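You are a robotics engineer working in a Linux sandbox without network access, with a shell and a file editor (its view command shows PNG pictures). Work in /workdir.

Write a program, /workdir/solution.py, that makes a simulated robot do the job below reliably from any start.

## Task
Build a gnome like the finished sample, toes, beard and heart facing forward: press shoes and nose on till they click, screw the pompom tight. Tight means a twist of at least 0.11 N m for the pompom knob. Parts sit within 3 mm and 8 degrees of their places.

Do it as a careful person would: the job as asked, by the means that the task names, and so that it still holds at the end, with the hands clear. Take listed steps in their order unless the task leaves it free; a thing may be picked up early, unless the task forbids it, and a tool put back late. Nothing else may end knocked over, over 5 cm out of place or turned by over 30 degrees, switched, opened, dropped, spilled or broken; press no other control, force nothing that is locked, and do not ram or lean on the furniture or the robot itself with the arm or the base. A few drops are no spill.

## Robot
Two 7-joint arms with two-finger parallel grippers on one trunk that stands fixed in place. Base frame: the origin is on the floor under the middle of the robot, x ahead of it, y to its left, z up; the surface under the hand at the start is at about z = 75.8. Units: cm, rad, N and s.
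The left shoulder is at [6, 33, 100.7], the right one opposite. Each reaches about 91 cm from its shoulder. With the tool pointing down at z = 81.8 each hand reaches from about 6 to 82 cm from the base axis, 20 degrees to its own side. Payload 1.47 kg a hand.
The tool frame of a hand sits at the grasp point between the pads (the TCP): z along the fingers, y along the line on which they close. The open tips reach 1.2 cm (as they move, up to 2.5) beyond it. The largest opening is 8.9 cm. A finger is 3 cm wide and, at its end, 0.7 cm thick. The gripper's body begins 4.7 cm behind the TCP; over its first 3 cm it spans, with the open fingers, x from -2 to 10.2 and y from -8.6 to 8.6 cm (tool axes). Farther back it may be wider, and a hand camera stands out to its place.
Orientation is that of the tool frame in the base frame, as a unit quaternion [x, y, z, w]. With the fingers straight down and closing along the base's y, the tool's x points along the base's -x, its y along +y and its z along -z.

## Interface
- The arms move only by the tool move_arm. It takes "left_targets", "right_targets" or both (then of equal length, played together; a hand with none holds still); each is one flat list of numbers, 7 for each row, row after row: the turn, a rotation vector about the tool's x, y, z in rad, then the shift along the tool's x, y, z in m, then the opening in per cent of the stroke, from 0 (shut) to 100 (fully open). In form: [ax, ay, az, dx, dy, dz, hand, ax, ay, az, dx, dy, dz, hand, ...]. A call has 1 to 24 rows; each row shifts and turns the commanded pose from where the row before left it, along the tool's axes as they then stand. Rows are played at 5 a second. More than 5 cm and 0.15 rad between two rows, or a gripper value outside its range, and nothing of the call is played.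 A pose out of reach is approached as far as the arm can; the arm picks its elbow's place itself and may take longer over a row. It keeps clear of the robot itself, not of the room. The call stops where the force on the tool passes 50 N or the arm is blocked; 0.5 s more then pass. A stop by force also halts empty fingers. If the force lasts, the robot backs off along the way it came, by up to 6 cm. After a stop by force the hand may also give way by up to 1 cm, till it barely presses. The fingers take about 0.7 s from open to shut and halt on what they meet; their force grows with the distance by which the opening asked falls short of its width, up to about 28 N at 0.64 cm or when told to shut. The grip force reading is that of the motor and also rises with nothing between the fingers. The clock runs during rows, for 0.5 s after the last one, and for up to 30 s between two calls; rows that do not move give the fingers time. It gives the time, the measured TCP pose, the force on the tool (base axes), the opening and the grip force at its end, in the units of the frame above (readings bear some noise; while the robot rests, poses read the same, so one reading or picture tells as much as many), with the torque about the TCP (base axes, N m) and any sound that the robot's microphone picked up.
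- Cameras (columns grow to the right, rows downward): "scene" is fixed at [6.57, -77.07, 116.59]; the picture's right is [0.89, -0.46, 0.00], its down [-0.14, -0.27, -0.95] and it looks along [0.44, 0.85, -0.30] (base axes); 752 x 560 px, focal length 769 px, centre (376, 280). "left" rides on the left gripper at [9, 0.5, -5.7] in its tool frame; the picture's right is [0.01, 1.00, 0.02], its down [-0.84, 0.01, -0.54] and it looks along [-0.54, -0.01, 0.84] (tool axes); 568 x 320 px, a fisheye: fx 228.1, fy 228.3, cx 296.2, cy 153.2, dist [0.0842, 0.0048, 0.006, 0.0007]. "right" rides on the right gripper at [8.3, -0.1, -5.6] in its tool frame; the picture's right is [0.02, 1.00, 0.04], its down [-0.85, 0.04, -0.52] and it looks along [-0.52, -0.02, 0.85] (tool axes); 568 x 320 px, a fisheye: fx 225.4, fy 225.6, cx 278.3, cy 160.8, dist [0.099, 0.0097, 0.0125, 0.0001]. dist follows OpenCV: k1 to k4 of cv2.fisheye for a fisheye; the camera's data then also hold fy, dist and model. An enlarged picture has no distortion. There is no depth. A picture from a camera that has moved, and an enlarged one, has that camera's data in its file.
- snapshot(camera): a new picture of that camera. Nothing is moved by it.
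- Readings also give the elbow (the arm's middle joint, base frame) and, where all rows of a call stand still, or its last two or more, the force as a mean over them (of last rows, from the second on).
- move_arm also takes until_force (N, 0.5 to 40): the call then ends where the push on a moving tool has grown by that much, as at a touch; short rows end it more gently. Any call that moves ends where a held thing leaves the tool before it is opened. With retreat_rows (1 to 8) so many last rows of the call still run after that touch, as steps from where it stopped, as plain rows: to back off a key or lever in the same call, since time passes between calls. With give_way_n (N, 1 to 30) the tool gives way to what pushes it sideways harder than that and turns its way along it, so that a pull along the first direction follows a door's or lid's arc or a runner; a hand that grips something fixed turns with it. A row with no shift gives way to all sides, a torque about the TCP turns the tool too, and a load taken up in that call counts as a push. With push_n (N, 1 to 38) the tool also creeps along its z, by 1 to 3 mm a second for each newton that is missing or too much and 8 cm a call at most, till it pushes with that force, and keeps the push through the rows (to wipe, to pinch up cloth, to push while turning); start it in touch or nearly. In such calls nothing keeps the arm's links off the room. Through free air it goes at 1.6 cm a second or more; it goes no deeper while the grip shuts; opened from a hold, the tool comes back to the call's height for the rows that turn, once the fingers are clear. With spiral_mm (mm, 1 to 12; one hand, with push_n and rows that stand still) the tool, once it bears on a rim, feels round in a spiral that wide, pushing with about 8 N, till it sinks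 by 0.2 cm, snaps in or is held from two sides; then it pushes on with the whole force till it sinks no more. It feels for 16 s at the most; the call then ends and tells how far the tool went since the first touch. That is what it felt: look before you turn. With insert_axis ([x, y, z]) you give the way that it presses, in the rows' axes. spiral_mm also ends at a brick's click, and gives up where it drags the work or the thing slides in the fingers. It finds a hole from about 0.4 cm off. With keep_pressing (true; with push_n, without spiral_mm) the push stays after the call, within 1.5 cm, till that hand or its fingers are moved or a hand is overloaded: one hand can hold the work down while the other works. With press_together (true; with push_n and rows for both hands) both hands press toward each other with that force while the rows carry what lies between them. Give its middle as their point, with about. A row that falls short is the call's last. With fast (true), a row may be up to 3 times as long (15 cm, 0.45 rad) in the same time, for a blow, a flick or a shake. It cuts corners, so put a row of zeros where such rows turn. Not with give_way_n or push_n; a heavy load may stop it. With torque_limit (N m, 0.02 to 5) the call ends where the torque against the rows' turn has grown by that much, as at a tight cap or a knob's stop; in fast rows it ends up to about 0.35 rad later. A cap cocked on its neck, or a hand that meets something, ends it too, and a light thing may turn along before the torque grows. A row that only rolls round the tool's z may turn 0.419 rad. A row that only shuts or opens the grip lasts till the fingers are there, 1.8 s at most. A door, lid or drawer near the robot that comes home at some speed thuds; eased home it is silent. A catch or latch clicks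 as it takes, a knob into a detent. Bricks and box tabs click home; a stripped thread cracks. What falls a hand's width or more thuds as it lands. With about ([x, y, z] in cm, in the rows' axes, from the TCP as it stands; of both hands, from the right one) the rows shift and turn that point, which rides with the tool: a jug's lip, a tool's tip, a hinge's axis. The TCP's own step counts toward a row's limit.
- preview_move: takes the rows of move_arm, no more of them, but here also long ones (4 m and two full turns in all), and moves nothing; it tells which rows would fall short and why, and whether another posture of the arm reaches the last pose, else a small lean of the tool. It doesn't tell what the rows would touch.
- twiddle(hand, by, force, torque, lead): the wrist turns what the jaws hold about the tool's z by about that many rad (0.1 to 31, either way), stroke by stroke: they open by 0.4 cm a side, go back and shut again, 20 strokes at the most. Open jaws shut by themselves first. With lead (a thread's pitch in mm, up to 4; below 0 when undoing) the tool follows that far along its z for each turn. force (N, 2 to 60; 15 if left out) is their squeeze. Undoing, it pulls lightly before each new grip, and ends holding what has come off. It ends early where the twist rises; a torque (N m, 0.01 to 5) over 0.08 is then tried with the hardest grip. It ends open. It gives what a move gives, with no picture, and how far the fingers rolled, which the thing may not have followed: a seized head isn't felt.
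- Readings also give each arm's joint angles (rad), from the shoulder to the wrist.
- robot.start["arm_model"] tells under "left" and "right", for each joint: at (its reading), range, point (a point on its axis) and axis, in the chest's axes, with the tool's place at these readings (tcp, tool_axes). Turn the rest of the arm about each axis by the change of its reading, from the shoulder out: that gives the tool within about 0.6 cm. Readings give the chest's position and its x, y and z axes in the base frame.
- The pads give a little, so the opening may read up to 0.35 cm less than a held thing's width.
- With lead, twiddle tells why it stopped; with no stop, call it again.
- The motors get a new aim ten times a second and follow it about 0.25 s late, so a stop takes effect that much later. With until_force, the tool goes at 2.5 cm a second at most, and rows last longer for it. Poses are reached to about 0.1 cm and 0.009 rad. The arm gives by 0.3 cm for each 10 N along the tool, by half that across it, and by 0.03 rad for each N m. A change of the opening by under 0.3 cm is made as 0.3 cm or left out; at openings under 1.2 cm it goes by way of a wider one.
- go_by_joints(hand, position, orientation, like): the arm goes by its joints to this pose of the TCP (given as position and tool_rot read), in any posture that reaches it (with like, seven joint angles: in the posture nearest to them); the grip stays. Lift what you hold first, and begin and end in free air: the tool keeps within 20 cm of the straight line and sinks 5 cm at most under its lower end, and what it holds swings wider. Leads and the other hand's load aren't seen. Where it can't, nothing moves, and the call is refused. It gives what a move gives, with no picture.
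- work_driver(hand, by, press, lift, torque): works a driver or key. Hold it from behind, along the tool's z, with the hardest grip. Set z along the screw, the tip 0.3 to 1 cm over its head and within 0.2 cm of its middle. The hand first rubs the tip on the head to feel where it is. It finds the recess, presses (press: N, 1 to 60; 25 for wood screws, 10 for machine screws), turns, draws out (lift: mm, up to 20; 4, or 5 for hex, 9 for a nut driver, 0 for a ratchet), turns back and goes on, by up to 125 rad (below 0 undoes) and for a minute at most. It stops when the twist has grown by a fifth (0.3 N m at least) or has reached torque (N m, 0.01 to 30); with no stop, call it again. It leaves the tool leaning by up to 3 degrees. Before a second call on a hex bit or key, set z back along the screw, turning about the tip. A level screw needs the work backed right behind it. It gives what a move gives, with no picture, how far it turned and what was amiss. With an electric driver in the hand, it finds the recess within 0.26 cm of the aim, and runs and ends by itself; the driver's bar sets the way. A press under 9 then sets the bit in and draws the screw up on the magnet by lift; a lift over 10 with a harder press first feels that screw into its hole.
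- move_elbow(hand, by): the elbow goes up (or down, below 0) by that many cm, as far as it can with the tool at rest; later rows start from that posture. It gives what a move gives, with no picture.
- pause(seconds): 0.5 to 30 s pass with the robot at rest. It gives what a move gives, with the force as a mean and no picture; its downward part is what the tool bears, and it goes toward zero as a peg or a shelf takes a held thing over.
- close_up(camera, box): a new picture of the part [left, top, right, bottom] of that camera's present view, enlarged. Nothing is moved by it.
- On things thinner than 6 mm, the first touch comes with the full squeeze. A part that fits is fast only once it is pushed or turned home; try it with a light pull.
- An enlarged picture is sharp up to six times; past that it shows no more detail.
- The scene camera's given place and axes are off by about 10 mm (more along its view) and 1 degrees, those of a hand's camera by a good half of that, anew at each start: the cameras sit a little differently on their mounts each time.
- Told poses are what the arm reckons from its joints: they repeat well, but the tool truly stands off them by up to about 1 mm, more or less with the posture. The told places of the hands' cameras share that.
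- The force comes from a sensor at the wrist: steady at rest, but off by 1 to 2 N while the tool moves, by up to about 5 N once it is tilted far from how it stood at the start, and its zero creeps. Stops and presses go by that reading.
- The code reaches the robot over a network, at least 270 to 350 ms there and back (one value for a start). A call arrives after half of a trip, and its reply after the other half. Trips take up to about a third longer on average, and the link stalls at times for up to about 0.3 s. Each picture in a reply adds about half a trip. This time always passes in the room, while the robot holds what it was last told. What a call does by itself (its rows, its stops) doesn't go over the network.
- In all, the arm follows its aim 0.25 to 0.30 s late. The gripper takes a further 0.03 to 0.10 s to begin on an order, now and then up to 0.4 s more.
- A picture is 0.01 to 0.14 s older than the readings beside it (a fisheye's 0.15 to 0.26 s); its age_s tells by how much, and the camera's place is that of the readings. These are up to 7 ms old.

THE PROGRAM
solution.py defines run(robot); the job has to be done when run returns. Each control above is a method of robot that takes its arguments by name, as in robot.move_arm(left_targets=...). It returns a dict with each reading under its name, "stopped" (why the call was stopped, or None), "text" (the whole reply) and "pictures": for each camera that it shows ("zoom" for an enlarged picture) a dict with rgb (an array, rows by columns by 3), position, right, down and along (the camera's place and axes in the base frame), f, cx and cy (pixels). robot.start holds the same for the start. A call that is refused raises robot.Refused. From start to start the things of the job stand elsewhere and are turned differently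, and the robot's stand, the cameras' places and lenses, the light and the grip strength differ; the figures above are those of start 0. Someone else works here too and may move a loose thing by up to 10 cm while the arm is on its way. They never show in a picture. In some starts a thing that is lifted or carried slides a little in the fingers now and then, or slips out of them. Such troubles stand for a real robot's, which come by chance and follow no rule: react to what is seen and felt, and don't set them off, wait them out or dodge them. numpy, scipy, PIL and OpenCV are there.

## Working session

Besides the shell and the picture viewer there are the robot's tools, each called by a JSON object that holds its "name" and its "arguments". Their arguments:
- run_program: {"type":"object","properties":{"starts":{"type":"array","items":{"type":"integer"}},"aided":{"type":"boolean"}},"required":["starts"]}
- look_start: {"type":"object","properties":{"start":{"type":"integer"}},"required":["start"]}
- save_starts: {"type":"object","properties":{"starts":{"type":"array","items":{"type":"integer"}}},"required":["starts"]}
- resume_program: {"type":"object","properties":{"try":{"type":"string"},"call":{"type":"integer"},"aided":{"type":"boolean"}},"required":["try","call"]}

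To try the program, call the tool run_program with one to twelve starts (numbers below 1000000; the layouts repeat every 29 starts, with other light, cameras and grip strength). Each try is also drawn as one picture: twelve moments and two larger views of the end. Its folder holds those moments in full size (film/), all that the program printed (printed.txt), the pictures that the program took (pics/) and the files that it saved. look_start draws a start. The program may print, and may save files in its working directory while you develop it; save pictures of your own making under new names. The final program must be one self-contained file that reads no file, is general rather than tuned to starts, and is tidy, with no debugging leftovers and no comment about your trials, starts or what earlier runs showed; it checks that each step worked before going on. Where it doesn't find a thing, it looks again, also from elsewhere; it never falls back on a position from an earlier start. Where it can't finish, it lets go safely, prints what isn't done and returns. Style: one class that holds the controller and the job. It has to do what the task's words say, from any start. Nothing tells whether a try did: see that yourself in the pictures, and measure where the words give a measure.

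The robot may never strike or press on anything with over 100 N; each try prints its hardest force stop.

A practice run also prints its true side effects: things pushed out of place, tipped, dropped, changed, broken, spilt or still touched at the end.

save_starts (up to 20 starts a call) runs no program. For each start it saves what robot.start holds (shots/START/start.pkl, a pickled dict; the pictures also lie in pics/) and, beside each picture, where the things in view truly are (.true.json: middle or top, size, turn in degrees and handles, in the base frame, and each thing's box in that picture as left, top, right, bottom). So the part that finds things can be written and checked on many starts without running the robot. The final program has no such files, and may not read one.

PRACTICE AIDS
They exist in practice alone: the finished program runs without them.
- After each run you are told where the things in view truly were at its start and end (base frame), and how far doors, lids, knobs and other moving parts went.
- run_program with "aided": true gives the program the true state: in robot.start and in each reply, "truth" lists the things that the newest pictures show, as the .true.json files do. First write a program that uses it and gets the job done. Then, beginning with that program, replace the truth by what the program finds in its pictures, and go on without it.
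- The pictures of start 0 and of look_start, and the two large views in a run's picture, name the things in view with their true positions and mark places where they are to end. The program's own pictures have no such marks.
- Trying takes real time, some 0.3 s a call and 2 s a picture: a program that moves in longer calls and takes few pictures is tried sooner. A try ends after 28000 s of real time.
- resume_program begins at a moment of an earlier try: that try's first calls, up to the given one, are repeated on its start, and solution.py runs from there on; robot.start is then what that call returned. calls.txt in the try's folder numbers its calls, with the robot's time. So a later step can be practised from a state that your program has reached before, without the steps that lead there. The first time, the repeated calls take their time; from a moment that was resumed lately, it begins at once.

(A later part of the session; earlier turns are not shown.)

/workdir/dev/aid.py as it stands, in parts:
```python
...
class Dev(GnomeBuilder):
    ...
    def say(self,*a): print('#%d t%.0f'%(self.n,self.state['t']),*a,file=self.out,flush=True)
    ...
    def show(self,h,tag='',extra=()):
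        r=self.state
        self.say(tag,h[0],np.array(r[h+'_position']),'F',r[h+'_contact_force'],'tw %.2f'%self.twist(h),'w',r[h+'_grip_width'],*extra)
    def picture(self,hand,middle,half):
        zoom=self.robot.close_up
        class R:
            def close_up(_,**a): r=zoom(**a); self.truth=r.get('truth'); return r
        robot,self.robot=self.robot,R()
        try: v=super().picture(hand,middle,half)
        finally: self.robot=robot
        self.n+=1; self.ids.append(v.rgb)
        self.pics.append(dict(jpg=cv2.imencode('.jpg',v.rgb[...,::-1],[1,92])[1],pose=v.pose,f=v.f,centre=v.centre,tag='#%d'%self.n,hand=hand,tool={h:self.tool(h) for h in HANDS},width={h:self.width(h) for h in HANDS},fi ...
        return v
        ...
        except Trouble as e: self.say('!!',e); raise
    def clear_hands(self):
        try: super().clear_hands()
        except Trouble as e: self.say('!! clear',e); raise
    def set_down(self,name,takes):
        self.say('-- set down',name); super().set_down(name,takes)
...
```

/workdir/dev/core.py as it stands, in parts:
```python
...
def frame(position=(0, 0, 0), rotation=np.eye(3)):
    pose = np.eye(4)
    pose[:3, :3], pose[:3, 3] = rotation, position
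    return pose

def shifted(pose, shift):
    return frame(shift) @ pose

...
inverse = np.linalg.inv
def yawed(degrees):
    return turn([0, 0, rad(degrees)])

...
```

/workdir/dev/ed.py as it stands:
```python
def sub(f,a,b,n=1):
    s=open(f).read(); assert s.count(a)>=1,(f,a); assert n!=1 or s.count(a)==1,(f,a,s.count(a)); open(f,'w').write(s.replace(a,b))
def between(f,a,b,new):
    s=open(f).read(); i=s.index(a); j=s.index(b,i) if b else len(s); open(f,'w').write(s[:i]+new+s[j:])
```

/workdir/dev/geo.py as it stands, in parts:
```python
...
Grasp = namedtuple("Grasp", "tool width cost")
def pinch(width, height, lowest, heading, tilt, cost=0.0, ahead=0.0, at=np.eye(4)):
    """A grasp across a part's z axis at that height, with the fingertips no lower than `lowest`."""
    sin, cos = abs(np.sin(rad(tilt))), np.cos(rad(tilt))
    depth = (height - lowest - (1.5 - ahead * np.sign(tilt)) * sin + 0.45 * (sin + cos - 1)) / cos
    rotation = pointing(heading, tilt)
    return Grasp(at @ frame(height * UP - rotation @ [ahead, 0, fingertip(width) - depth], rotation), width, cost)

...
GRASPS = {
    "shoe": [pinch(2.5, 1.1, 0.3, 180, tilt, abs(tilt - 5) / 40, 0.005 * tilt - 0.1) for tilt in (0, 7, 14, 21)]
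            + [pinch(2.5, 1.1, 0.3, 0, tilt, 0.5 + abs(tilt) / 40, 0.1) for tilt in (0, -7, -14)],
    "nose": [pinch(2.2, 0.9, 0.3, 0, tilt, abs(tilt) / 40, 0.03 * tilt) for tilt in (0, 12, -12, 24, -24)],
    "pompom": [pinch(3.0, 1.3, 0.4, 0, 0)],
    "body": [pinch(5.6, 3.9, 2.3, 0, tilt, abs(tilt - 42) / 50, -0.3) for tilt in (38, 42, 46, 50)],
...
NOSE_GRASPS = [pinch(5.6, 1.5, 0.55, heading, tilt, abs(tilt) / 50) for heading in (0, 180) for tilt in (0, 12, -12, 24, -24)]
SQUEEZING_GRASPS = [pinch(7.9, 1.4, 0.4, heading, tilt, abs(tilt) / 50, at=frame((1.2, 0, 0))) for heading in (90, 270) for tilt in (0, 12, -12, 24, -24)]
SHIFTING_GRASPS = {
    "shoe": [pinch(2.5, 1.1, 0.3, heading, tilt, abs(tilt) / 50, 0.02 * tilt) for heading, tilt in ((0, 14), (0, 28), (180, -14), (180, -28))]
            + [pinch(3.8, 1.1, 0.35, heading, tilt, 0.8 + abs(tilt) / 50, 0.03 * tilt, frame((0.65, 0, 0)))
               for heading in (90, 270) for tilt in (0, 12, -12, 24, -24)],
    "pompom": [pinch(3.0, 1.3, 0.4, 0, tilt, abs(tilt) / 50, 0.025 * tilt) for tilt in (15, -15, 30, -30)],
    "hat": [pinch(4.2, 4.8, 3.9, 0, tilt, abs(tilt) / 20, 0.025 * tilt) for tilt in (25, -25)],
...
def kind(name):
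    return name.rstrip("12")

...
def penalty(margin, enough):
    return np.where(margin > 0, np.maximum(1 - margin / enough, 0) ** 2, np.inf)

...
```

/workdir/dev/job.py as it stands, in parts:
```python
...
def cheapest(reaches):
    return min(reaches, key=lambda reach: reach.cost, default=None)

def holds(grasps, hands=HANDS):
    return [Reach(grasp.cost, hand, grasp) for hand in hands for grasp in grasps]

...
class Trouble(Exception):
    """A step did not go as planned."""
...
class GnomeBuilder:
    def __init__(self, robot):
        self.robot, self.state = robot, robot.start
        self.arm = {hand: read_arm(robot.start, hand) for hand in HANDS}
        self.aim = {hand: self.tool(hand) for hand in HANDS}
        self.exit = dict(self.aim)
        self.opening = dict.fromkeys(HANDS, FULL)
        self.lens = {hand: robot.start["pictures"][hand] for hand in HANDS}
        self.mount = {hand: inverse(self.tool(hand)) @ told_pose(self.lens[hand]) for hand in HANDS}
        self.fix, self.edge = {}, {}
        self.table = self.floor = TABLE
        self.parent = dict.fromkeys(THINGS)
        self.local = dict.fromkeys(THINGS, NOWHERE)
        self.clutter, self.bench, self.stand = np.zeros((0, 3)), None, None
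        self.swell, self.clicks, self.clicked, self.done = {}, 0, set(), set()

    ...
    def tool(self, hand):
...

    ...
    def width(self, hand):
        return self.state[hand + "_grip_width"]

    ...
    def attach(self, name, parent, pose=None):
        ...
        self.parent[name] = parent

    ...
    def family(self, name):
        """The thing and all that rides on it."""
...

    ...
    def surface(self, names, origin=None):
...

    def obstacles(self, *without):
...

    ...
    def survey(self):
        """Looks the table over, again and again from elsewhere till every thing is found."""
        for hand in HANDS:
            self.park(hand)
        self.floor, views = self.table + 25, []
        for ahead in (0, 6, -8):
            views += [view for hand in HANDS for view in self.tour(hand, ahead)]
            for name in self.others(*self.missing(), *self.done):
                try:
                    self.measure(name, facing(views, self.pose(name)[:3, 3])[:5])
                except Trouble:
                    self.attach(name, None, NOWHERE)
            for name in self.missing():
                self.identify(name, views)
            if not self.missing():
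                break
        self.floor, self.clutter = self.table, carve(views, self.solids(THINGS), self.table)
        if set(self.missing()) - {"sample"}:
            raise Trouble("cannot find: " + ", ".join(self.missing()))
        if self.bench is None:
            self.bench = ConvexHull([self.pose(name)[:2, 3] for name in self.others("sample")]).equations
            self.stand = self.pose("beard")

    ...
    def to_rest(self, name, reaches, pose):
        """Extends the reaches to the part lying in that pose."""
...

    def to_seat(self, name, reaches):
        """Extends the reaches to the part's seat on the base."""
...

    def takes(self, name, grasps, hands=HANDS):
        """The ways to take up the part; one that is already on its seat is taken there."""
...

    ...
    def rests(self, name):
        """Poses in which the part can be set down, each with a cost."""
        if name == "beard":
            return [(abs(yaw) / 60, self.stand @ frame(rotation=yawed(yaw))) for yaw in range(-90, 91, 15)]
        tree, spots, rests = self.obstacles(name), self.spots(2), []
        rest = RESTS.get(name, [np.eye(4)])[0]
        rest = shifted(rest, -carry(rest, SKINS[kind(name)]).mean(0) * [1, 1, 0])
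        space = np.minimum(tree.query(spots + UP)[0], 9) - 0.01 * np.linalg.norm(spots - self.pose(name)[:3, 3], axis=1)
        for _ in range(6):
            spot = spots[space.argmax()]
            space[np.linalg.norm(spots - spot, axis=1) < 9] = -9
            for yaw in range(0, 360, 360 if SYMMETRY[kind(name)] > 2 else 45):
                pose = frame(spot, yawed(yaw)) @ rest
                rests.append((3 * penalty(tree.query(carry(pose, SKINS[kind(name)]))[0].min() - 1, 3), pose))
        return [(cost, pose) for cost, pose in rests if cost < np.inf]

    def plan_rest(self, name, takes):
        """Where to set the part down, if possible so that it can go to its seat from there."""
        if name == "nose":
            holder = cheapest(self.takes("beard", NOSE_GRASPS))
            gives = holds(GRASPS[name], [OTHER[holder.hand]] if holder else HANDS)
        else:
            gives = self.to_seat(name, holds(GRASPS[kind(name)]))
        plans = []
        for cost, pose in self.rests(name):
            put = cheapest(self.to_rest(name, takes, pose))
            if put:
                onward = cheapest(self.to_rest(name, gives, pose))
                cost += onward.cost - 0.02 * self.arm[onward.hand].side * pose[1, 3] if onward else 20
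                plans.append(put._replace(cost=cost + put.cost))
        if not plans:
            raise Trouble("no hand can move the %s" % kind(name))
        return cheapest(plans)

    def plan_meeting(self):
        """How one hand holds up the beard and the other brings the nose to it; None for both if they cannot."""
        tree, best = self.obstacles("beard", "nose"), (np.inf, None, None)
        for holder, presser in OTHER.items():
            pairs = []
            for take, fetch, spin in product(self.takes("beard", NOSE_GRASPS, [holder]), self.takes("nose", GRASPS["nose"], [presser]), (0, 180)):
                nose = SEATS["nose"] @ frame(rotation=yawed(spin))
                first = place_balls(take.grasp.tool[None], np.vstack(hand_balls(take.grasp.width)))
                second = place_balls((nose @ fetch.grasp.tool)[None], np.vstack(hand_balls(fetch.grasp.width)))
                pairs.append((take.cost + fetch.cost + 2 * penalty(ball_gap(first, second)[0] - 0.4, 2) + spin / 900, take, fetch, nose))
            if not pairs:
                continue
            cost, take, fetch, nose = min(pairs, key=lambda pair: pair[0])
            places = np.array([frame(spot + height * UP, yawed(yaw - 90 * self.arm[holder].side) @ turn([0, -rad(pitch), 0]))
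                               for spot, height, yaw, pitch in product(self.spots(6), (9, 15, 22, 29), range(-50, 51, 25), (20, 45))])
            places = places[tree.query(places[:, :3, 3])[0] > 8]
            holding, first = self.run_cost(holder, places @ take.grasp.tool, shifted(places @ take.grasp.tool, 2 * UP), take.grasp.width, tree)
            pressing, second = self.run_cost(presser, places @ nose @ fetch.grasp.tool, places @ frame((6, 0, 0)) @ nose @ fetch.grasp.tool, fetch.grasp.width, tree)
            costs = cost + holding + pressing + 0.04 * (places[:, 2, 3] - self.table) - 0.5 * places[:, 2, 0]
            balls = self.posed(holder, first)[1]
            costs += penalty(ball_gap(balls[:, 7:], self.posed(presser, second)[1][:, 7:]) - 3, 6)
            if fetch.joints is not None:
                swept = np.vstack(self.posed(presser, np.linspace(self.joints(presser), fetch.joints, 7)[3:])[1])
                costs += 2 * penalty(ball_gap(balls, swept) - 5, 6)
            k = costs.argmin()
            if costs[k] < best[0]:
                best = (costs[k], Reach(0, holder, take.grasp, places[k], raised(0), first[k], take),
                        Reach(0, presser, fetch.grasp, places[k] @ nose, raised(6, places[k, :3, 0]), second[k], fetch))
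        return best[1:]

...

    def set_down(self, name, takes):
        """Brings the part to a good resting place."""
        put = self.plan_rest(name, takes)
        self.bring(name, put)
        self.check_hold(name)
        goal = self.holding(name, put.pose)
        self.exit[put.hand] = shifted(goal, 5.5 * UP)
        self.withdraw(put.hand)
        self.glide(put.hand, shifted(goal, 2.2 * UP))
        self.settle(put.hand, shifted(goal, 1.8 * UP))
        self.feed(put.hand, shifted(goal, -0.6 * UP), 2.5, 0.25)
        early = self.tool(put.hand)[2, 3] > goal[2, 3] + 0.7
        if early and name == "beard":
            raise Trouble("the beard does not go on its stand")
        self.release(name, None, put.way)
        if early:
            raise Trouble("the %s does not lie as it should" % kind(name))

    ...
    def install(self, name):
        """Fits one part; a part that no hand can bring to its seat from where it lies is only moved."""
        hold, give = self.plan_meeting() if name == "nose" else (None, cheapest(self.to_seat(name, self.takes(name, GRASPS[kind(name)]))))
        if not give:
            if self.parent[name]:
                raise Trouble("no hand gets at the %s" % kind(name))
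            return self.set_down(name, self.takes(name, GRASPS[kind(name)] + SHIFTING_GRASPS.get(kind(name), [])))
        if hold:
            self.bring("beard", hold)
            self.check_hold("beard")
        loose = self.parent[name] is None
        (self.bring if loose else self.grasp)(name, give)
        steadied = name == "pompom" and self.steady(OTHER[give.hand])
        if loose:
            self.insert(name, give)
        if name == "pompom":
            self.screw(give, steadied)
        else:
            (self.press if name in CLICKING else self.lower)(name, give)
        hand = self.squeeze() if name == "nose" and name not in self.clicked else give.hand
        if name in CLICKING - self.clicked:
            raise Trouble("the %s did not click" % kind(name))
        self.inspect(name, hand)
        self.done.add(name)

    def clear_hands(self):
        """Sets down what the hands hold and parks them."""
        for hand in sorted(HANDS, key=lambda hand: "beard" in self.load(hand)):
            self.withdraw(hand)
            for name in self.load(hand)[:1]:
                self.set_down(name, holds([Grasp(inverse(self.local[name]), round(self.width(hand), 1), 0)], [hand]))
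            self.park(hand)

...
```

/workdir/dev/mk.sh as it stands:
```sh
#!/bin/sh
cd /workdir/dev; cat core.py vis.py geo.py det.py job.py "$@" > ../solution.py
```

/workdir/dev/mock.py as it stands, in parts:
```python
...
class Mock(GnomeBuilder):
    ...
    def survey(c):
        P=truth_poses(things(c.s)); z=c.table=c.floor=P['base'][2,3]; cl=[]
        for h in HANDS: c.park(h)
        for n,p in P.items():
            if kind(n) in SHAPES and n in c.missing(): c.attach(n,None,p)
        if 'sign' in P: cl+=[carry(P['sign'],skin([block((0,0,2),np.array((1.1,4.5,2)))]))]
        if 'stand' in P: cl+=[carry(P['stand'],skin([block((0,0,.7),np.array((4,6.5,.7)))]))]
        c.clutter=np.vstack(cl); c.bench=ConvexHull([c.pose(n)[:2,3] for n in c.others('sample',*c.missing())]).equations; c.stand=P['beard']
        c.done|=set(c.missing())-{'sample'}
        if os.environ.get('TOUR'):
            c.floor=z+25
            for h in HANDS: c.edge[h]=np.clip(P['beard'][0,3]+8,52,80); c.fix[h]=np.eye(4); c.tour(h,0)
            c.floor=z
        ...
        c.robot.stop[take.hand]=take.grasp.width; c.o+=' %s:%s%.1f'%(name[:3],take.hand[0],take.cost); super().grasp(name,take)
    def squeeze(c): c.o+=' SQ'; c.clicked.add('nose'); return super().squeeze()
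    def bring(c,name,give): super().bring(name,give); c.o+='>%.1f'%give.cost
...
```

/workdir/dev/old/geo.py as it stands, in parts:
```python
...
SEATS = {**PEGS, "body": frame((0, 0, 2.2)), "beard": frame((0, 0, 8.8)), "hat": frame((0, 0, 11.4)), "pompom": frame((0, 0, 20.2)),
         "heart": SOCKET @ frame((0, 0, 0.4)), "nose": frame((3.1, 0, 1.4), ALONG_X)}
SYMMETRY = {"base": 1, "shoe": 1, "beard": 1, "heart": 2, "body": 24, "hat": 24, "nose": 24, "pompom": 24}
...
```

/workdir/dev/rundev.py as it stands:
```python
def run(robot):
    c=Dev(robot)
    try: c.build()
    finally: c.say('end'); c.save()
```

```bash
cd /workdir/dev; export OMP_NUM_THREADS=1; python - <<'EOF'
from ed import *
J='job.py'
sub('geo.py','SQUEEZING_GRASPS = [','ROD_GRASPS = [pinch(0.8, 18.5, 17.5, heading, tilt, abs(tilt) / 50, 0.02 * tilt) for heading in range(0, 360, 30) for tilt in (15, -15, 35, -35)]\nSQUEEZING_GRASPS = [')
sub(J,'''    def plan_meeting(self):''','''    def seat_cost(self, name):
        """How awkward the part's seat is to get at; the hat covers the rod, so the pompom's seat counts with it."""
        give = cheapest(self.to_seat(name, holds(GRASPS[kind(name)])))
        return (give.cost if give else np.inf) + (self.seat_cost("pompom") if name == "hat" else 0)

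    def plan_base(self, name):
        """A place close by for the base from which the part's seat is within reach."""
        home, tree, places = self.pose("base"), self.obstacles("base"), []
        for distance, heading, yaw in product((2.5, 4.2, 7), range(90, 271, 45), (0,) if SYMMETRY[kind(name)] > 2 else (0, 20, -20)):
            pose = shifted(home, yawed(heading) @ (distance, 0, 0)) @ frame(rotation=yawed(yaw))
            self.attach("base", None, pose)
            cost = penalty(tree.query(self.surface(["base"]))[0].min() - 0.5, 2) + (distance / 4) ** 3 / 2 + abs(yaw) / 40
            places.append((cost + self.seat_cost(name) if cost < np.inf else cost, pose))
        self.attach("base", None, home)
        cost, pose = min(places, key=lambda place: place[0])
        put = cheapest(self.to_rest("base", self.takes("base", ROD_GRASPS), pose))
        if cost == np.inf or not put:
            raise Trouble("no hand reaches the seat of the %s" % kind(name))
        return put

    def plan_meeting(self):''')
sub(J,'''    def set_down(self, name, takes):
        """Brings the part to a good resting place."""
        put = self.plan_rest(name, takes)
''','''    def set_down(self, name, put):
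        """Brings the part to a resting place."""
''')
sub(J,'''            return self.set_down(name, self.takes(name, GRASPS[kind(name)] + SHIFTING_GRASPS.get(kind(name), [])))
''','''            if name != "nose" and self.seat_cost(name) == np.inf:
                return self.set_down("base", self.plan_base(name))
            return self.set_down(name, self.plan_rest(name, self.takes(name, GRASPS[kind(name)] + SHIFTING_GRASPS.get(kind(name), []))))
''')
sub(J,'''        if not give:
            if self.parent[name]:''','''        if not give or name == "hat" and self.seat_cost(name) == np.inf:
            if self.parent[name]:''')
sub(J,'''self.set_down(name, holds([Grasp(inverse(self.local[name]), round(self.width(hand), 1), 0)], [hand]))''','''self.set_down(name, self.plan_rest(name, holds([Grasp(inverse(self.local[name]), round(self.width(hand), 1), 0)], [hand])))''')
sub(J,'''        if name == "beard":
            return [(abs(yaw) / 60, self.stand @ frame(rotation=yawed(yaw))) for yaw in range(-90, 91, 15)]
''','''        if name in self.home:
            return [(abs(yaw) / 60, self.home[name] @ frame(rotation=yawed(yaw))) for yaw in (range(-90, 91, 15) if name == "beard" else [0])]
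''')
sub(J,'''self.stand = self.pose("beard")''','''self.home = {name: self.pose(name) for name in ("base", "beard")}''')
sub(J,'self.clutter, self.bench, self.stand = np.zeros((0, 3)), None, None','self.clutter, self.bench, self.home = np.zeros((0, 3)), None, {}')
sub(J,'''            gives = self.to_seat(name, holds(GRASPS[kind(name)]))
        plans''','''            gives = self.to_seat(name, holds(GRASPS[kind(name)])) if name in SEATS else []
        plans''')
sub('mock.py',"c.stand=P['beard']","c.home={n:P[n] for n in ('base','beard')}")
sub('aid.py','''    def clear_hands(self):''','''    surveys=0
    def survey(self):
        self.surveys+=1
        if self.surveys>4: raise SystemError('too many surveys')
        super().survey()
    def squeeze(self): self.say('-- squeeze'); return super().squeeze()
    def grip(self,hand,opening):
        w=super().grip(hand,opening)
        if opening==0 and w>.2: self.show(hand,'  grip',['G',self.state[hand+'_grasp_force'],'tilt %.0f'%np.degrees(np.arcsin(-self.tool(hand)[2,0]))])
        return w
    def clear_hands(self):''')
sub('rundev.py','    finally:','    except SystemError as e: print(e)\n    finally:')
EOF
(python mock.py 10 > /tmp/m1 2>&1 & python mock.py 11 8 > /tmp/m2 2>&1; wait); cat /tmp/m1 /tmp/m2 | cut -c1-420; ./mk.sh aid.py rundev.py
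```

```text
10 sho:r1.0>2.3'' [ sho:r2.0>3.4] sho:r0.3>1.5'' bod:r0.0>0.2 [ nos:r0.5>0.0] bea:l0.0>0.0 nos:r0.0>0.0 SQ [>0.9] bea:l0.0 bea:r0.2>0.3' [ hea:l0.4>0.9] hea:l0.3>1.1'' [ bas:l0.3>0.3] [ hat:r0.0>1.0] hat:l0.5>1.2'' [ pom:r0.0>-0.3] pom:l0.0>0.0 steady' 447 calls 40s
11 sho:r0.4>0.9'' sho:r0.1>3.2'''' bod:r0.0>0.1 bea:l0.5>0.0 nos:r0.0>0.0 SQ [>0.1] <nose: no hand gets round the beard and the nose> bea:l0.5>0.0 nos:r0.0 [>0.1] bea:l0.2>0.2' hea:l0.2>2.0'' hat:r0.5>1.1 pom:r0.0>0.2 steady' 341 calls 10s
8 sho:r1.9>3.1 sho:r0.3>1.5 bod:r0.0>0.1 bea:l0.2>0.0 nos:r0.0>0.0 SQ [>-0.1] bea:l0.0'' bea:l0.1>0.2' hea:l0.4>1.8'' hat:r0.5>1.1 pom:r0.5>0.5 steady' 318 calls 11s
```

```bash
cd /workdir/dev; export OMP_NUM_THREADS=1; python - <<'EOF'
from ed import *
J='job.py'
sub(J,'''        else:
            gives = self.to_seat(name, holds(GRASPS[kind(name)])) if name''','''        elif "nose" in set(self.family(name)) - self.clicked:
            gives = holds(SQUEEZING_GRASPS)
        else:
            gives = self.to_seat(name, holds(GRASPS[kind(name)])) if name''')
sub('mock.py',"c.clicked.add('nose'); return super().squeeze()","h=super().squeeze(); c.clicked.add('nose'); return h")
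EOF
python mock.py 11; ./mk.sh aid.py rundev.py
```

```text
11 sho:r0.4>0.9'' sho:r0.1>3.2'''' bod:r0.0>0.1 bea:l0.5>0.0 nos:r0.0>0.0 SQ [>1.0] bea:l0.6'' bea:l0.0>0.1''' hea:l0.2>2.0'' hat:r0.5>1.1 pom:r0.0>0.2 steady' 317 calls 8s
```

{"name": "run_program", "arguments": {"starts": [292,294,295,296,297,298,299,300,301,302], "aided": true}}

```text
start 292: the program crashed; ended at 477 s after 268 calls; force stops 0; side effects: none; picture: runs/012_start292/film.png
truly, at the start (base frame, cm): log slice base middle [42.3, -12.8, 86.3], turned -85.0 degrees; gnome body middle [38.8, 5.2, 78.9], turned 128.0 degrees; gnome beard middle [50.9, 11.0, 81.5], turned -97.0 degrees; gnome hat middle [33.6, -27.9, 80.0], turned 123.0 degrees; heart pick middle [45.6, -1.1, 76.2], turned -105.0 degrees; gnome shoe middle [27.4, -34.6, 76.6], turned -170.0 degrees; gnome shoe middle [40.4, 10.8, 76.6], turned -115.0 degrees; gnome nose middle [30.5, -12.7, 76.6], turned 82.0 degrees; pompom knob middle [31.8, -4.9, 76.9], turned -105.0 degrees; loose rose head middle [57.4, -24.2, 77.8], turned -49.0 degrees; finished sample gnome middle [51.7, 26.8, 87.1], turned -86.0 degrees; small wooden heart middle [60.0, -11.0, 76.5], turned 84.0 degrees; drying stand middle [50.7, 8.5, 79.7], turned -97.0 degrees; sample sign middle [39.4, 30.2, 77.6], turned -84.0 degrees; loose rose head middle [62.9, -33.7, 77.8], turned -113.0 degrees; small wooden heart middle [66.5, -17.1, 76.5], turned 80.0 degrees
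truly, at the end (base frame, cm): log slice base middle [42.3, -12.8, 86.3], turned -85.0 degrees; gnome body middle [38.8, 5.2, 78.9], turned 128.0 degrees; gnome beard middle [50.9, 11.0, 81.5], turned -97.0 degrees; gnome hat middle [33.6, -27.9, 80.0], turned 123.0 degrees; heart pick middle [45.6, -1.1, 76.2], turned -105.0 degrees; gnome shoe middle [27.4, -34.6, 76.6], turned -170.0 degrees; gnome shoe middle [40.4, 10.8, 76.6], turned -115.0 degrees; gnome nose middle [30.5, -12.7, 76.6], turned 82.0 degrees; pompom knob middle [31.8, -4.9, 76.9], turned -105.0 degrees; sample sign middle [39.4, 30.2, 77.6], turned -84.0 degrees; spare floral wire middle [46.3, -51.1, 75.9]; finished sample gnome middle [51.7, 26.8, 87.1], turned -86.0 degrees; heat tool switch middle [57.2, 54.6, 81.1], slid to -0.0 (shut 0.0, open 1.3); craft heat tool middle [58.6, 52.0, 78.3], turned -62.0 degrees
truly, parts that move: heat tool switch slides from 0 (shut) to 13 (open) mm: -0 at the start, -0 to -0 on the way, -0 at the end
shoe1: cannot find: shoe2
Traceback (most recent call last):
  File "solution.py", line 1481, in run
    try: c.build()
         ~~~~~~~^^
  File "solution.py", line 1373, in build
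    self.install(name)
    ~~~~~~~~~~~~^^^^^^
  File "solution.py", line 1458, in install
    self.mark(name)
    ~~~~~~~~~^^^^^^
  File "solution.py", line 1456, in mark
    self.marks.append((self.n,pickle.dumps({k:getattr(self,k) for k in 'aim exit opening lens mount fix edge table floor parent local clutter bench stand swell clicks clicked done'.split() if k!='lens'})))
                                              ~~~~~~~^^^^^^^^
AttributeError: 'Dev' object has no attribute 'stand'. Did you mean: 'state'?

start 294: the program crashed; ended at 136 s after 75 calls; force stops 0; side effects: none; picture: runs/012_start294/film.png
truly, at the start (base frame, cm): log slice base middle [38.9, -27.7, 87.3], turned -99.0 degrees; gnome body middle [43.2, -3.8, 79.9], turned -66.0 degrees; gnome beard middle [49.5, 14.5, 82.5], turned -84.0 degrees; gnome hat middle [51.6, -21.9, 81.0], turned 147.0 degrees; heart pick middle [38.1, 9.0, 77.2], turned -15.0 degrees; gnome shoe middle [50.5, -12.2, 77.6], turned -65.0 degrees; gnome shoe middle [34.6, -5.0, 77.6], turned 24.0 degrees; gnome nose middle [42.9, -10.4, 77.6], turned -51.0 degrees; pompom knob middle [35.1, -13.0, 78.0], turned -102.0 degrees; drying stand middle [49.8, 12.0, 80.7], turned -84.0 degrees; loose rose head middle [64.9, -24.8, 78.8], turned -111.0 degrees; finished sample gnome middle [51.6, 33.8, 88.1], turned -85.0 degrees; loose rose head middle [61.7, -16.7, 78.8], turned -23.0 degrees; spare floral wire middle [62.8, -45.7, 77.0]; sample sign middle [37.6, 37.2, 78.6], turned -127.0 degrees; loose rose head middle [68.7, -38.1, 78.8], turned -141.0 degrees
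truly, at the end (base frame, cm): log slice base middle [38.9, -27.7, 87.3], turned -99.0 degrees; gnome body middle [43.2, -3.8, 79.9], turned -66.0 degrees; gnome beard middle [49.5, 14.5, 82.5], turned -84.0 degrees; gnome hat middle [51.6, -21.9, 81.0], turned 147.0 degrees; heart pick middle [38.1, 9.0, 77.2], turned -15.0 degrees; gnome shoe middle [50.5, -12.2, 77.6], turned -65.0 degrees; gnome shoe middle [34.6, -5.0, 77.6], turned 24.0 degrees; gnome nose middle [42.9, -10.4, 77.6], turned -51.0 degrees; pompom knob middle [35.1, -13.0, 78.0], turned -102.0 degrees; sample sign middle [37.6, 37.2, 78.6], turned -127.0 degrees; finished sample gnome middle [51.6, 33.8, 88.1], turned -85.0 degrees; heat tool switch middle [48.5, 60.5, 82.1], slid to 0.0 (shut 0.0, open 1.3); craft heat tool middle [47.3, 57.8, 79.3], turned -114.0 degrees
truly, parts that move: heat tool switch slides from 0 (shut) to 13 (open) mm: 0 at the start, 0 to 0 on the way, 0 at the end
Traceback (most recent call last):
  File "solution.py", line 1481, in run
    try: c.build()
         ~~~~~~~^^
  File "solution.py", line 1373, in build
    self.install(name)
    ~~~~~~~~~~~~^^^^^^
  File "solution.py", line 1458, in install
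    self.mark(name)
    ~~~~~~~~~^^^^^^
  File "solution.py", line 1456, in mark
    self.marks.append((self.n,pickle.dumps({k:getattr(self,k) for k in 'aim exit opening lens mount fix edge table floor parent local clutter bench stand swell clicks clicked done'.split() if k!='lens'})))
                                              ~~~~~~~^^^^^^^^
AttributeError: 'Dev' object has no attribute 'stand'. Did you mean: 'state'?

start 295: the program crashed; ended at 138 s after 78 calls; force stops 0; side effects: none; picture: runs/012_start295/film.png
truly, at the start (base frame, cm): log slice base middle [53.3, -4.3, 87.0], turned -84.0 degrees; gnome body middle [43.0, -11.4, 79.5], turned 174.0 degrees; gnome beard middle [54.2, 24.2, 82.2], turned -75.0 degrees; gnome hat middle [52.3, -27.5, 80.7], turned -158.0 degrees; heart pick middle [42.6, 15.1, 76.8], turned 131.0 degrees; gnome shoe middle [58.6, 11.5, 77.3], turned -76.0 degrees; gnome shoe middle [42.7, -29.3, 77.3], turned -14.0 degrees; gnome nose middle [46.6, -39.7, 77.3], turned -179.0 degrees; pompom knob middle [40.7, 1.5, 77.6], turned -161.0 degrees; sample sign middle [39.5, 30.7, 78.2], turned -84.0 degrees; loose rose head middle [70.5, -23.3, 78.4], turned -63.0 degrees; small wooden heart middle [68.2, -2.2, 77.1], turned 55.0 degrees; drying stand middle [54.6, 21.7, 80.3], turned -82.0 degrees; finished sample gnome middle [50.5, 38.3, 87.8], turned -93.0 degrees; loose rose head middle [76.4, -15.0, 78.4], turned -15.0 degrees; hot glue stick middle [71.3, 3.6, 77.1], turned 72.0 degrees
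truly, at the end (base frame, cm): log slice base middle [53.3, -4.3, 87.0], turned -84.0 degrees; gnome body middle [43.0, -11.4, 79.5], turned 174.0 degrees; gnome beard middle [54.2, 24.2, 82.2], turned -75.0 degrees; gnome hat middle [52.3, -27.5, 80.7], turned -158.0 degrees; heart pick middle [42.6, 15.1, 76.8], turned 131.0 degrees; gnome shoe middle [58.6, 11.5, 77.3], turned -76.0 degrees; gnome shoe middle [42.7, -29.3, 77.3], turned -14.0 degrees; gnome nose middle [46.6, -39.7, 77.3], turned -179.0 degrees; pompom knob middle [40.7, 1.5, 77.6], turned -161.0 degrees; finished sample gnome middle [50.5, 38.3, 87.8], turned -93.0 degrees; sample sign middle [39.5, 30.7, 78.2], turned -84.0 degrees; heat tool switch middle [52.8, 58.5, 81.8], slid to -0.0 (shut 0.0, open 1.3); craft heat tool middle [50.7, 56.3, 78.9], turned -133.0 degrees
truly, parts that move: heat tool switch slides from 0 (shut) to 13 (open) mm: -0 at the start, -0 to -0 on the way, -0 at the end
Traceback (most recent call last):
  File "solution.py", line 1481, in run
    try: c.build()
         ~~~~~~~^^
  File "solution.py", line 1373, in build
    self.install(name)
    ~~~~~~~~~~~~^^^^^^
  File "solution.py", line 1458, in install
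    self.mark(name)
    ~~~~~~~~~^^^^^^
  File "solution.py", line 1456, in mark
    self.marks.append((self.n,pickle.dumps({k:getattr(self,k) for k in 'aim exit opening lens mount fix edge table floor parent local clutter bench stand swell clicks clicked done'.split() if k!='lens'})))
                                              ~~~~~~~^^^^^^^^
AttributeError: 'Dev' object has no attribute 'stand'. Did you mean: 'state'?

start 296: the program crashed; ended at 250 s after 143 calls; force stops 0; side effects: none; picture: runs/012_start296/film.png
truly, at the start (base frame, cm): log slice base middle [44.8, -19.9, 87.3], turned -78.0 degrees; gnome body middle [47.8, -40.6, 79.9], turned -143.0 degrees; gnome beard middle [48.8, 8.5, 82.5], turned -109.0 degrees; gnome hat middle [32.3, -32.7, 81.0], turned 60.0 degrees; heart pick middle [48.0, -6.2, 77.2], turned -121.0 degrees; gnome shoe middle [39.5, 8.3, 77.6], turned 63.0 degrees; gnome shoe middle [32.5, -46.0, 77.6], turned -29.0 degrees; gnome nose middle [34.8, 3.5, 77.6], turned 62.0 degrees; pompom knob middle [33.4, -26.9, 77.9], turned 85.0 degrees; drying stand middle [48.0, 6.2, 80.7], turned -109.0 degrees; pliers middle [60.8, 7.3, 77.6], turned 78.0 degrees; finished sample gnome middle [51.5, 22.1, 88.1], turned -81.0 degrees; loose rose head middle [59.3, -38.1, 78.8], turned -124.0 degrees; loose rose head middle [62.4, -49.5, 78.8], turned -124.0 degrees; small wooden heart middle [65.8, -15.2, 77.5], turned 51.0 degrees; spare floral wire middle [60.2, -63.4, 77.0]
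truly, at the end (base frame, cm): log slice base middle [44.8, -19.9, 87.3], turned -78.0 degrees; gnome body middle [47.8, -40.6, 79.9], turned -143.0 degrees; gnome beard middle [48.8, 8.5, 82.5], turned -109.0 degrees; gnome hat middle [32.3, -32.7, 81.0], turned 60.0 degrees; heart pick middle [48.0, -6.2, 77.2], turned -121.0 degrees; gnome shoe middle [39.5, 8.3, 77.6], turned 63.0 degrees; gnome shoe middle [32.5, -46.0, 77.6], turned -29.0 degrees; gnome nose middle [34.8, 3.5, 77.6], turned 62.0 degrees; pompom knob middle [33.4, -26.9, 77.9], turned 85.0 degrees; heat tool switch middle [51.2, 53.7, 82.1], slid to 0.0 (shut 0.0, open 1.3); sample sign middle [38.4, 27.1, 78.6], turned -97.0 degrees; craft heat tool middle [53.3, 51.6, 79.3], turned -45.0 degrees; finished sample gnome middle [51.5, 22.1, 88.1], turned -81.0 degrees
truly, parts that move: heat tool switch slides from 0 (shut) to 13 (open) mm: 0 at the start, 0 to 0 on the way, 0 at the end
Traceback (most recent call last):
  File "solution.py", line 1481, in run
    try: c.build()
         ~~~~~~~^^
  File "solution.py", line 1373, in build
    self.install(name)
    ~~~~~~~~~~~~^^^^^^
  File "solution.py", line 1458, in install
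    self.mark(name)
    ~~~~~~~~~^^^^^^
  File "solution.py", line 1456, in mark
    self.marks.append((self.n,pickle.dumps({k:getattr(self,k) for k in 'aim exit opening lens mount fix edge table floor parent local clutter bench stand swell clicks clicked done'.split() if k!='lens'})))
                                              ~~~~~~~^^^^^^^^
AttributeError: 'Dev' object has no attribute 'stand'. Did you mean: 'state'?

start 297: the program crashed; ended at 136 s after 77 calls; force stops 0; side effects: none; picture: runs/012_start297/film.png
truly, at the start (base frame, cm): log slice base middle [51.3, 3.8, 87.3], turned -94.0 degrees; gnome body middle [43.0, -15.7, 79.9], turned 105.0 degrees; gnome beard middle [48.0, 25.9, 82.6], turned -108.0 degrees; gnome hat middle [56.8, -22.9, 81.0], turned 172.0 degrees; heart pick middle [36.7, 19.4, 77.2], turned 169.0 degrees; gnome shoe middle [50.9, -12.1, 77.7], turned -64.0 degrees; gnome shoe middle [34.7, 30.4, 77.7], turned 25.0 degrees; gnome nose middle [56.8, -11.1, 77.6], turned 85.0 degrees; pompom knob middle [39.2, 0.1, 78.0], turned -48.0 degrees; finished sample gnome middle [46.8, 45.2, 88.1], turned -67.0 degrees; drying stand middle [47.3, 23.5, 80.7], turned -108.0 degrees; sample sign middle [31.9, 44.7, 78.6], turned -60.0 degrees; pliers middle [62.1, 31.8, 77.7], turned 135.0 degrees; loose rose head middle [68.8, -9.7, 78.8], turned -97.0 degrees; loose rose head middle [68.5, -18.6, 78.8], turned -93.0 degrees; loose rose head middle [71.6, 0.5, 78.8], turned -26.0 degrees
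truly, at the end (base frame, cm): log slice base middle [51.3, 3.8, 87.3], turned -94.0 degrees; gnome body middle [43.0, -15.7, 79.9], turned 105.0 degrees; gnome beard middle [48.0, 25.9, 82.6], turned -108.0 degrees; gnome hat middle [56.8, -22.9, 81.0], turned 172.0 degrees; heart pick middle [36.7, 19.4, 77.2], turned 169.0 degrees; gnome shoe middle [50.9, -12.1, 77.7], turned -64.0 degrees; gnome shoe middle [34.7, 30.4, 77.7], turned 25.0 degrees; gnome nose middle [56.8, -11.1, 77.6], turned 85.0 degrees; pompom knob middle [39.2, 0.1, 78.0], turned -48.0 degrees; sample sign middle [31.9, 44.7, 78.6], turned -60.0 degrees; finished sample gnome middle [46.8, 45.2, 88.1], turned -67.0 degrees; heat tool switch middle [37.9, 70.6, 82.1], slid to 0.0 (shut 0.0, open 1.3); craft heat tool middle [39.2, 67.9, 79.3], turned -65.0 degrees; drying stand middle [47.3, 23.5, 80.7], turned -108.0 degrees
truly, parts that move: heat tool switch slides from 0 (shut) to 13 (open) mm: 0 at the start, 0 to 0 on the way, 0 at the end
Traceback (most recent call last):
  File "solution.py", line 1481, in run
    try: c.build()
         ~~~~~~~^^
  File "solution.py", line 1373, in build
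    self.install(name)
    ~~~~~~~~~~~~^^^^^^
  File "solution.py", line 1458, in install
    self.mark(name)
    ~~~~~~~~~^^^^^^
  File "solution.py", line 1456, in mark
    self.marks.append((self.n,pickle.dumps({k:getattr(self,k) for k in 'aim exit opening lens mount fix edge table floor parent local clutter bench stand swell clicks clicked done'.split() if k!='lens'})))
                                              ~~~~~~~^^^^^^^^
AttributeError: 'Dev' object has no attribute 'stand'. Did you mean: 'state'?

start 298: the program crashed; ended at 143 s after 83 calls; force stops 0; side effects: none; picture: runs/012_start298/film.png
truly, at the start (base frame, cm): log slice base middle [64.4, -5.0, 85.8], turned -117.0 degrees; gnome body middle [59.0, -25.7, 78.4], turned 103.0 degrees; gnome beard middle [72.7, 15.3, 81.0], turned -109.0 degrees; gnome hat middle [50.5, -30.7, 79.5], turned 90.0 degrees; heart pick middle [60.6, 14.6, 75.7], turned -176.0 degrees; gnome shoe middle [53.4, -23.3, 76.1], turned -55.0 degrees; gnome shoe middle [52.4, -10.4, 76.1], turned 14.0 degrees; gnome nose middle [56.3, -39.9, 76.1], turned 59.0 degrees; pompom knob middle [57.6, -16.5, 76.5], turned -40.0 degrees; sample sign middle [64.2, 26.6, 77.1], turned -78.0 degrees
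truly, at the end (base frame, cm): log slice base middle [64.4, -5.0, 85.8], turned -117.0 degrees; gnome body middle [59.0, -25.7, 78.4], turned 103.0 degrees; gnome beard middle [72.7, 15.3, 81.0], turned -109.0 degrees; gnome hat middle [50.5, -30.7, 79.5], turned 90.0 degrees; heart pick middle [60.6, 14.6, 75.7], turned -176.0 degrees; gnome shoe middle [53.4, -23.3, 76.1], turned -55.0 degrees; gnome shoe middle [52.4, -10.4, 76.1], turned 14.0 degrees; gnome nose middle [56.3, -39.9, 76.1], turned 59.0 degrees; pompom knob middle [57.6, -16.5, 76.5], turned -40.0 degrees
truly, parts that move: heat tool switch slides from 0 (shut) to 13 (open) mm: 0 at the start, 0 to 0 on the way, 0 at the end
Traceback (most recent call last):
  File "solution.py", line 1481, in run
    try: c.build()
         ~~~~~~~^^
  File "solution.py", line 1373, in build
    self.install(name)
    ~~~~~~~~~~~~^^^^^^
  File "solution.py", line 1458, in install
    self.mark(name)
    ~~~~~~~~~^^^^^^
  File "solution.py", line 1456, in mark
    self.marks.append((self.n,pickle.dumps({k:getattr(self,k) for k in 'aim exit opening lens mount fix edge table floor parent local clutter bench stand swell clicks clicked done'.split() if k!='lens'})))
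                                              ~~~~~~~^^^^^^^^
AttributeError: 'Dev' object has no attribute 'stand'. Did you mean: 'state'?

start 299: the program crashed; ended at 133 s after 79 calls; force stops 0; side effects: none; picture: runs/012_start299/film.png
truly, at the start (base frame, cm): log slice base middle [57.8, -3.2, 86.2], turned -72.0 degrees; gnome body middle [69.8, -42.3, 78.7], turned -124.0 degrees; gnome beard middle [53.6, 17.4, 81.4], turned -59.0 degrees; gnome hat middle [58.1, -26.4, 79.9], turned 136.0 degrees; heart pick middle [44.4, 11.0, 76.0], turned 154.0 degrees; gnome shoe middle [51.6, -25.2, 76.5], turned -88.0 degrees; gnome shoe middle [47.0, 5.2, 76.5], turned 7.0 degrees; gnome nose middle [43.3, -6.8, 76.5], turned -177.0 degrees; pompom knob middle [57.5, -16.3, 76.8], turned 110.0 degrees; finished sample gnome middle [49.0, 29.6, 87.0], turned -60.0 degrees; sample sign middle [36.6, 28.2, 77.4], turned -53.0 degrees; drying stand middle [54.8, 15.2, 79.5], turned -62.0 degrees; small wooden heart middle [70.4, -7.9, 76.3], turned 92.0 degrees; loose rose head middle [72.9, -23.3, 77.6], turned -84.0 degrees; hot glue stick middle [74.8, -0.1, 76.3], turned 80.0 degrees; pliers middle [65.3, 19.4, 76.5], turned 111.0 degrees
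truly, at the end (base frame, cm): log slice base middle [57.8, -3.2, 86.2], turned -72.0 degrees; gnome body middle [69.8, -42.3, 78.7], turned -124.0 degrees; gnome beard middle [53.6, 17.4, 81.4], turned -59.0 degrees; gnome hat middle [58.1, -26.4, 79.9], turned 136.0 degrees; heart pick middle [44.4, 11.0, 76.0], turned 154.0 degrees; gnome shoe middle [51.6, -25.2, 76.5], turned -88.0 degrees; gnome shoe middle [47.0, 5.2, 76.5], turned 7.0 degrees; gnome nose middle [43.3, -6.8, 76.5], turned -177.0 degrees; pompom knob middle [57.5, -16.3, 76.8], turned 110.0 degrees; heat tool switch middle [48.8, 52.8, 81.0], slid to -0.0 (shut 0.0, open 1.3); sample sign middle [36.6, 28.2, 77.4], turned -53.0 degrees; finished sample gnome middle [49.0, 29.6, 87.0], turned -60.0 degrees; craft heat tool middle [50.8, 50.6, 78.1], turned -47.0 degrees
truly, parts that move: heat tool switch slides from 0 (shut) to 13 (open) mm: -0 at the start, -0 to -0 on the way, -0 at the end
Traceback (most recent call last):
  File "solution.py", line 1481, in run
    try: c.build()
         ~~~~~~~^^
  File "solution.py", line 1373, in build
    self.install(name)
    ~~~~~~~~~~~~^^^^^^
  File "solution.py", line 1458, in install
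    self.mark(name)
    ~~~~~~~~~^^^^^^
  File "solution.py", line 1456, in mark
    self.marks.append((self.n,pickle.dumps({k:getattr(self,k) for k in 'aim exit opening lens mount fix edge table floor parent local clutter bench stand swell clicks clicked done'.split() if k!='lens'})))
                                              ~~~~~~~^^^^^^^^
AttributeError: 'Dev' object has no attribute 'stand'. Did you mean: 'state'?

start 300: the program crashed; ended at 136 s after 81 calls; force stops 0; side effects: none; picture: runs/012_start300/film.png
truly, at the start (base frame, cm): log slice base middle [67.7, 6.3, 87.3], turned 12.0 degrees; gnome body middle [63.5, -25.7, 79.9], turned -126.0 degrees; gnome beard middle [66.7, 24.2, 82.6], turned -102.0 degrees; gnome hat middle [68.7, -14.2, 81.0], turned -21.0 degrees; heart pick middle [53.3, -7.5, 77.2], turned 66.0 degrees; gnome shoe middle [57.0, -13.4, 77.7], turned -33.0 degrees; gnome shoe middle [77.1, -11.9, 77.7], turned 30.0 degrees; gnome nose middle [54.4, 26.1, 77.6], turned -81.0 degrees; pompom knob middle [71.9, -19.4, 78.0], turned 141.0 degrees; sample sign middle [49.1, 38.0, 78.6], turned -83.0 degrees; finished sample gnome middle [59.6, 43.9, 88.1], turned -67.0 degrees; drying stand middle [66.9, 21.7, 80.7], turned -89.0 degrees
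truly, at the end (base frame, cm): log slice base middle [67.7, 6.3, 87.3], turned 12.0 degrees; gnome body middle [63.5, -25.7, 79.9], turned -126.0 degrees; gnome beard middle [66.7, 24.2, 82.6], turned -102.0 degrees; gnome hat middle [68.7, -14.2, 81.0], turned -21.0 degrees; heart pick middle [53.3, -7.5, 77.2], turned 66.0 degrees; gnome shoe middle [57.0, -13.4, 77.7], turned -33.0 degrees; gnome shoe middle [77.1, -11.9, 77.7], turned 30.0 degrees; gnome nose middle [54.4, 26.1, 77.6], turned -81.0 degrees; pompom knob middle [71.9, -19.4, 78.0], turned 141.0 degrees; sample sign middle [49.1, 38.0, 78.6], turned -83.0 degrees; finished sample gnome middle [59.6, 43.9, 88.1], turned -67.0 degrees
truly, parts that move: heat tool switch slides from 0 (shut) to 13 (open) mm: 0 at the start, 0 to 0 on the way, 0 at the end
Traceback (most recent call last):
  File "solution.py", line 1481, in run
    try: c.build()
         ~~~~~~~^^
  File "solution.py", line 1373, in build
    self.install(name)
    ~~~~~~~~~~~~^^^^^^
  File "solution.py", line 1458, in install
    self.mark(name)
    ~~~~~~~~~^^^^^^
  File "solution.py", line 1456, in mark
    self.marks.append((self.n,pickle.dumps({k:getattr(self,k) for k in 'aim exit opening lens mount fix edge table floor parent local clutter bench stand swell clicks clicked done'.split() if k!='lens'})))
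                                              ~~~~~~~^^^^^^^^
AttributeError: 'Dev' object has no attribute 'stand'. Did you mean: 'state'?

start 301: the program crashed; ended at 136 s after 81 calls; force stops 0; side effects: none; picture: runs/012_start301/film.png
truly, at the start (base frame, cm): log slice base middle [67.9, -11.4, 87.6], turned 180.0 degrees; gnome body middle [48.7, -33.6, 80.2], turned -94.0 degrees; gnome beard middle [77.2, 8.5, 82.8], turned -107.0 degrees; gnome hat middle [58.3, -47.0, 81.3], turned 121.0 degrees; heart pick middle [58.7, 9.9, 77.5], turned 177.0 degrees; gnome shoe middle [55.8, -12.1, 77.9], turned -155.0 degrees; gnome shoe middle [56.6, -2.9, 77.9], turned 35.0 degrees; gnome nose middle [58.9, -21.7, 77.9], turned -80.0 degrees; pompom knob middle [64.3, 4.8, 78.3], turned -64.0 degrees; sample sign middle [64.5, 30.3, 78.9], turned -109.0 degrees
truly, at the end (base frame, cm): log slice base middle [67.9, -11.4, 87.6], turned 180.0 degrees; gnome body middle [48.7, -33.6, 80.2], turned -94.0 degrees; gnome beard middle [77.2, 8.5, 82.8], turned -107.0 degrees; gnome hat middle [58.3, -47.0, 81.3], turned 121.0 degrees; heart pick middle [58.7, 9.9, 77.5], turned 177.0 degrees; gnome shoe middle [55.8, -12.1, 77.9], turned -155.0 degrees; gnome shoe middle [56.6, -2.9, 77.9], turned 35.0 degrees; gnome nose middle [58.9, -21.7, 77.9], turned -80.0 degrees; pompom knob middle [64.3, 4.8, 78.3], turned -64.0 degrees
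truly, parts that move: heat tool switch slides from 0 (shut) to 13 (open) mm: 0 at the start, 0 to 0 on the way, 0 at the end
Traceback (most recent call last):
  File "solution.py", line 1481, in run
    try: c.build()
         ~~~~~~~^^
  File "solution.py", line 1373, in build
    self.install(name)
    ~~~~~~~~~~~~^^^^^^
  File "solution.py", line 1458, in install
    self.mark(name)
    ~~~~~~~~~^^^^^^
  File "solution.py", line 1456, in mark
    self.marks.append((self.n,pickle.dumps({k:getattr(self,k) for k in 'aim exit opening lens mount fix edge table floor parent local clutter bench stand swell clicks clicked done'.split() if k!='lens'})))
                                              ~~~~~~~^^^^^^^^
AttributeError: 'Dev' object has no attribute 'stand'. Did you mean: 'state'?

start 302: the program crashed; ended at 137 s after 80 calls; force stops 0; side effects: none; picture: runs/012_start302/film.png
truly, at the start (base frame, cm): log slice base middle [56.0, -4.2, 86.2], turned 98.0 degrees; gnome body middle [54.3, -33.4, 78.8], turned 150.0 degrees; gnome beard middle [52.1, 18.4, 81.4], turned -64.0 degrees; gnome hat middle [64.8, -39.0, 79.9], turned -8.0 degrees; heart pick middle [43.7, 14.9, 76.1], turned -5.0 degrees; gnome shoe middle [40.9, 0.7, 76.6], turned 13.0 degrees; gnome shoe middle [58.7, -18.2, 76.6], turned -95.0 degrees; gnome nose middle [37.8, 11.1, 76.5], turned -102.0 degrees; pompom knob middle [52.8, -15.6, 76.9], turned -30.0 degrees; drying stand middle [53.3, 16.2, 79.6], turned -64.0 degrees; finished sample gnome middle [47.3, 32.5, 87.0], turned -74.0 degrees; sample sign middle [37.1, 27.8, 77.5], turned -58.0 degrees; pliers middle [63.4, 22.0, 76.6], turned 103.0 degrees; small wooden heart middle [68.6, -4.2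, 76.4], turned 49.0 degrees; hot glue stick middle [71.2, 11.7, 76.3], turned 111.0 degrees; loose rose head middle [73.2, -22.8, 77.7], turned -70.0 degrees
truly, at the end (base frame, cm): log slice base middle [56.0, -4.2, 86.2], turned 98.0 degrees; gnome body middle [54.3, -33.4, 78.8], turned 150.0 degrees; gnome beard middle [52.1, 18.4, 81.4], turned -64.0 degrees; gnome hat middle [64.8, -39.0, 79.9], turned -8.0 degrees; heart pick middle [43.7, 14.9, 76.1], turned -5.0 degrees; gnome shoe middle [40.9, 0.7, 76.6], turned 13.0 degrees; gnome shoe middle [58.7, -18.2, 76.6], turned -95.0 degrees; gnome nose middle [37.8, 11.1, 76.5], turned -102.0 degrees; pompom knob middle [52.8, -15.6, 76.9], turned -30.0 degrees; finished sample gnome middle [47.3, 32.5, 87.0], turned -74.0 degrees; heat tool switch middle [46.6, 59.3, 81.0], slid to -0.0 (shut 0.0, open 1.3); sample sign middle [37.1, 27.8, 77.5], turned -58.0 degrees; craft heat tool middle [45.1, 56.8, 78.2], turned -120.0 degrees
truly, parts that move: heat tool switch slides from 0 (shut) to 13 (open) mm: -0 at the start, -0 to -0 on the way, -0 at the end
Traceback (most recent call last):
  File "solution.py", line 1481, in run
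    try: c.build()
         ~~~~~~~^^
  File "solution.py", line 1373, in build
    self.install(name)
    ~~~~~~~~~~~~^^^^^^
  File "solution.py", line 1458, in install
    self.mark(name)
    ~~~~~~~~~^^^^^^
  File "solution.py", line 1456, in mark
    self.marks.append((self.n,pickle.dumps({k:getattr(self,k) for k in 'aim exit opening lens mount fix edge table floor parent local clutter bench stand swell clicks clicked done'.split() if k!='lens'})))
                                              ~~~~~~~^^^^^^^^
AttributeError: 'Dev' object has no attribute 'stand'. Did you mean: 'state'?
```

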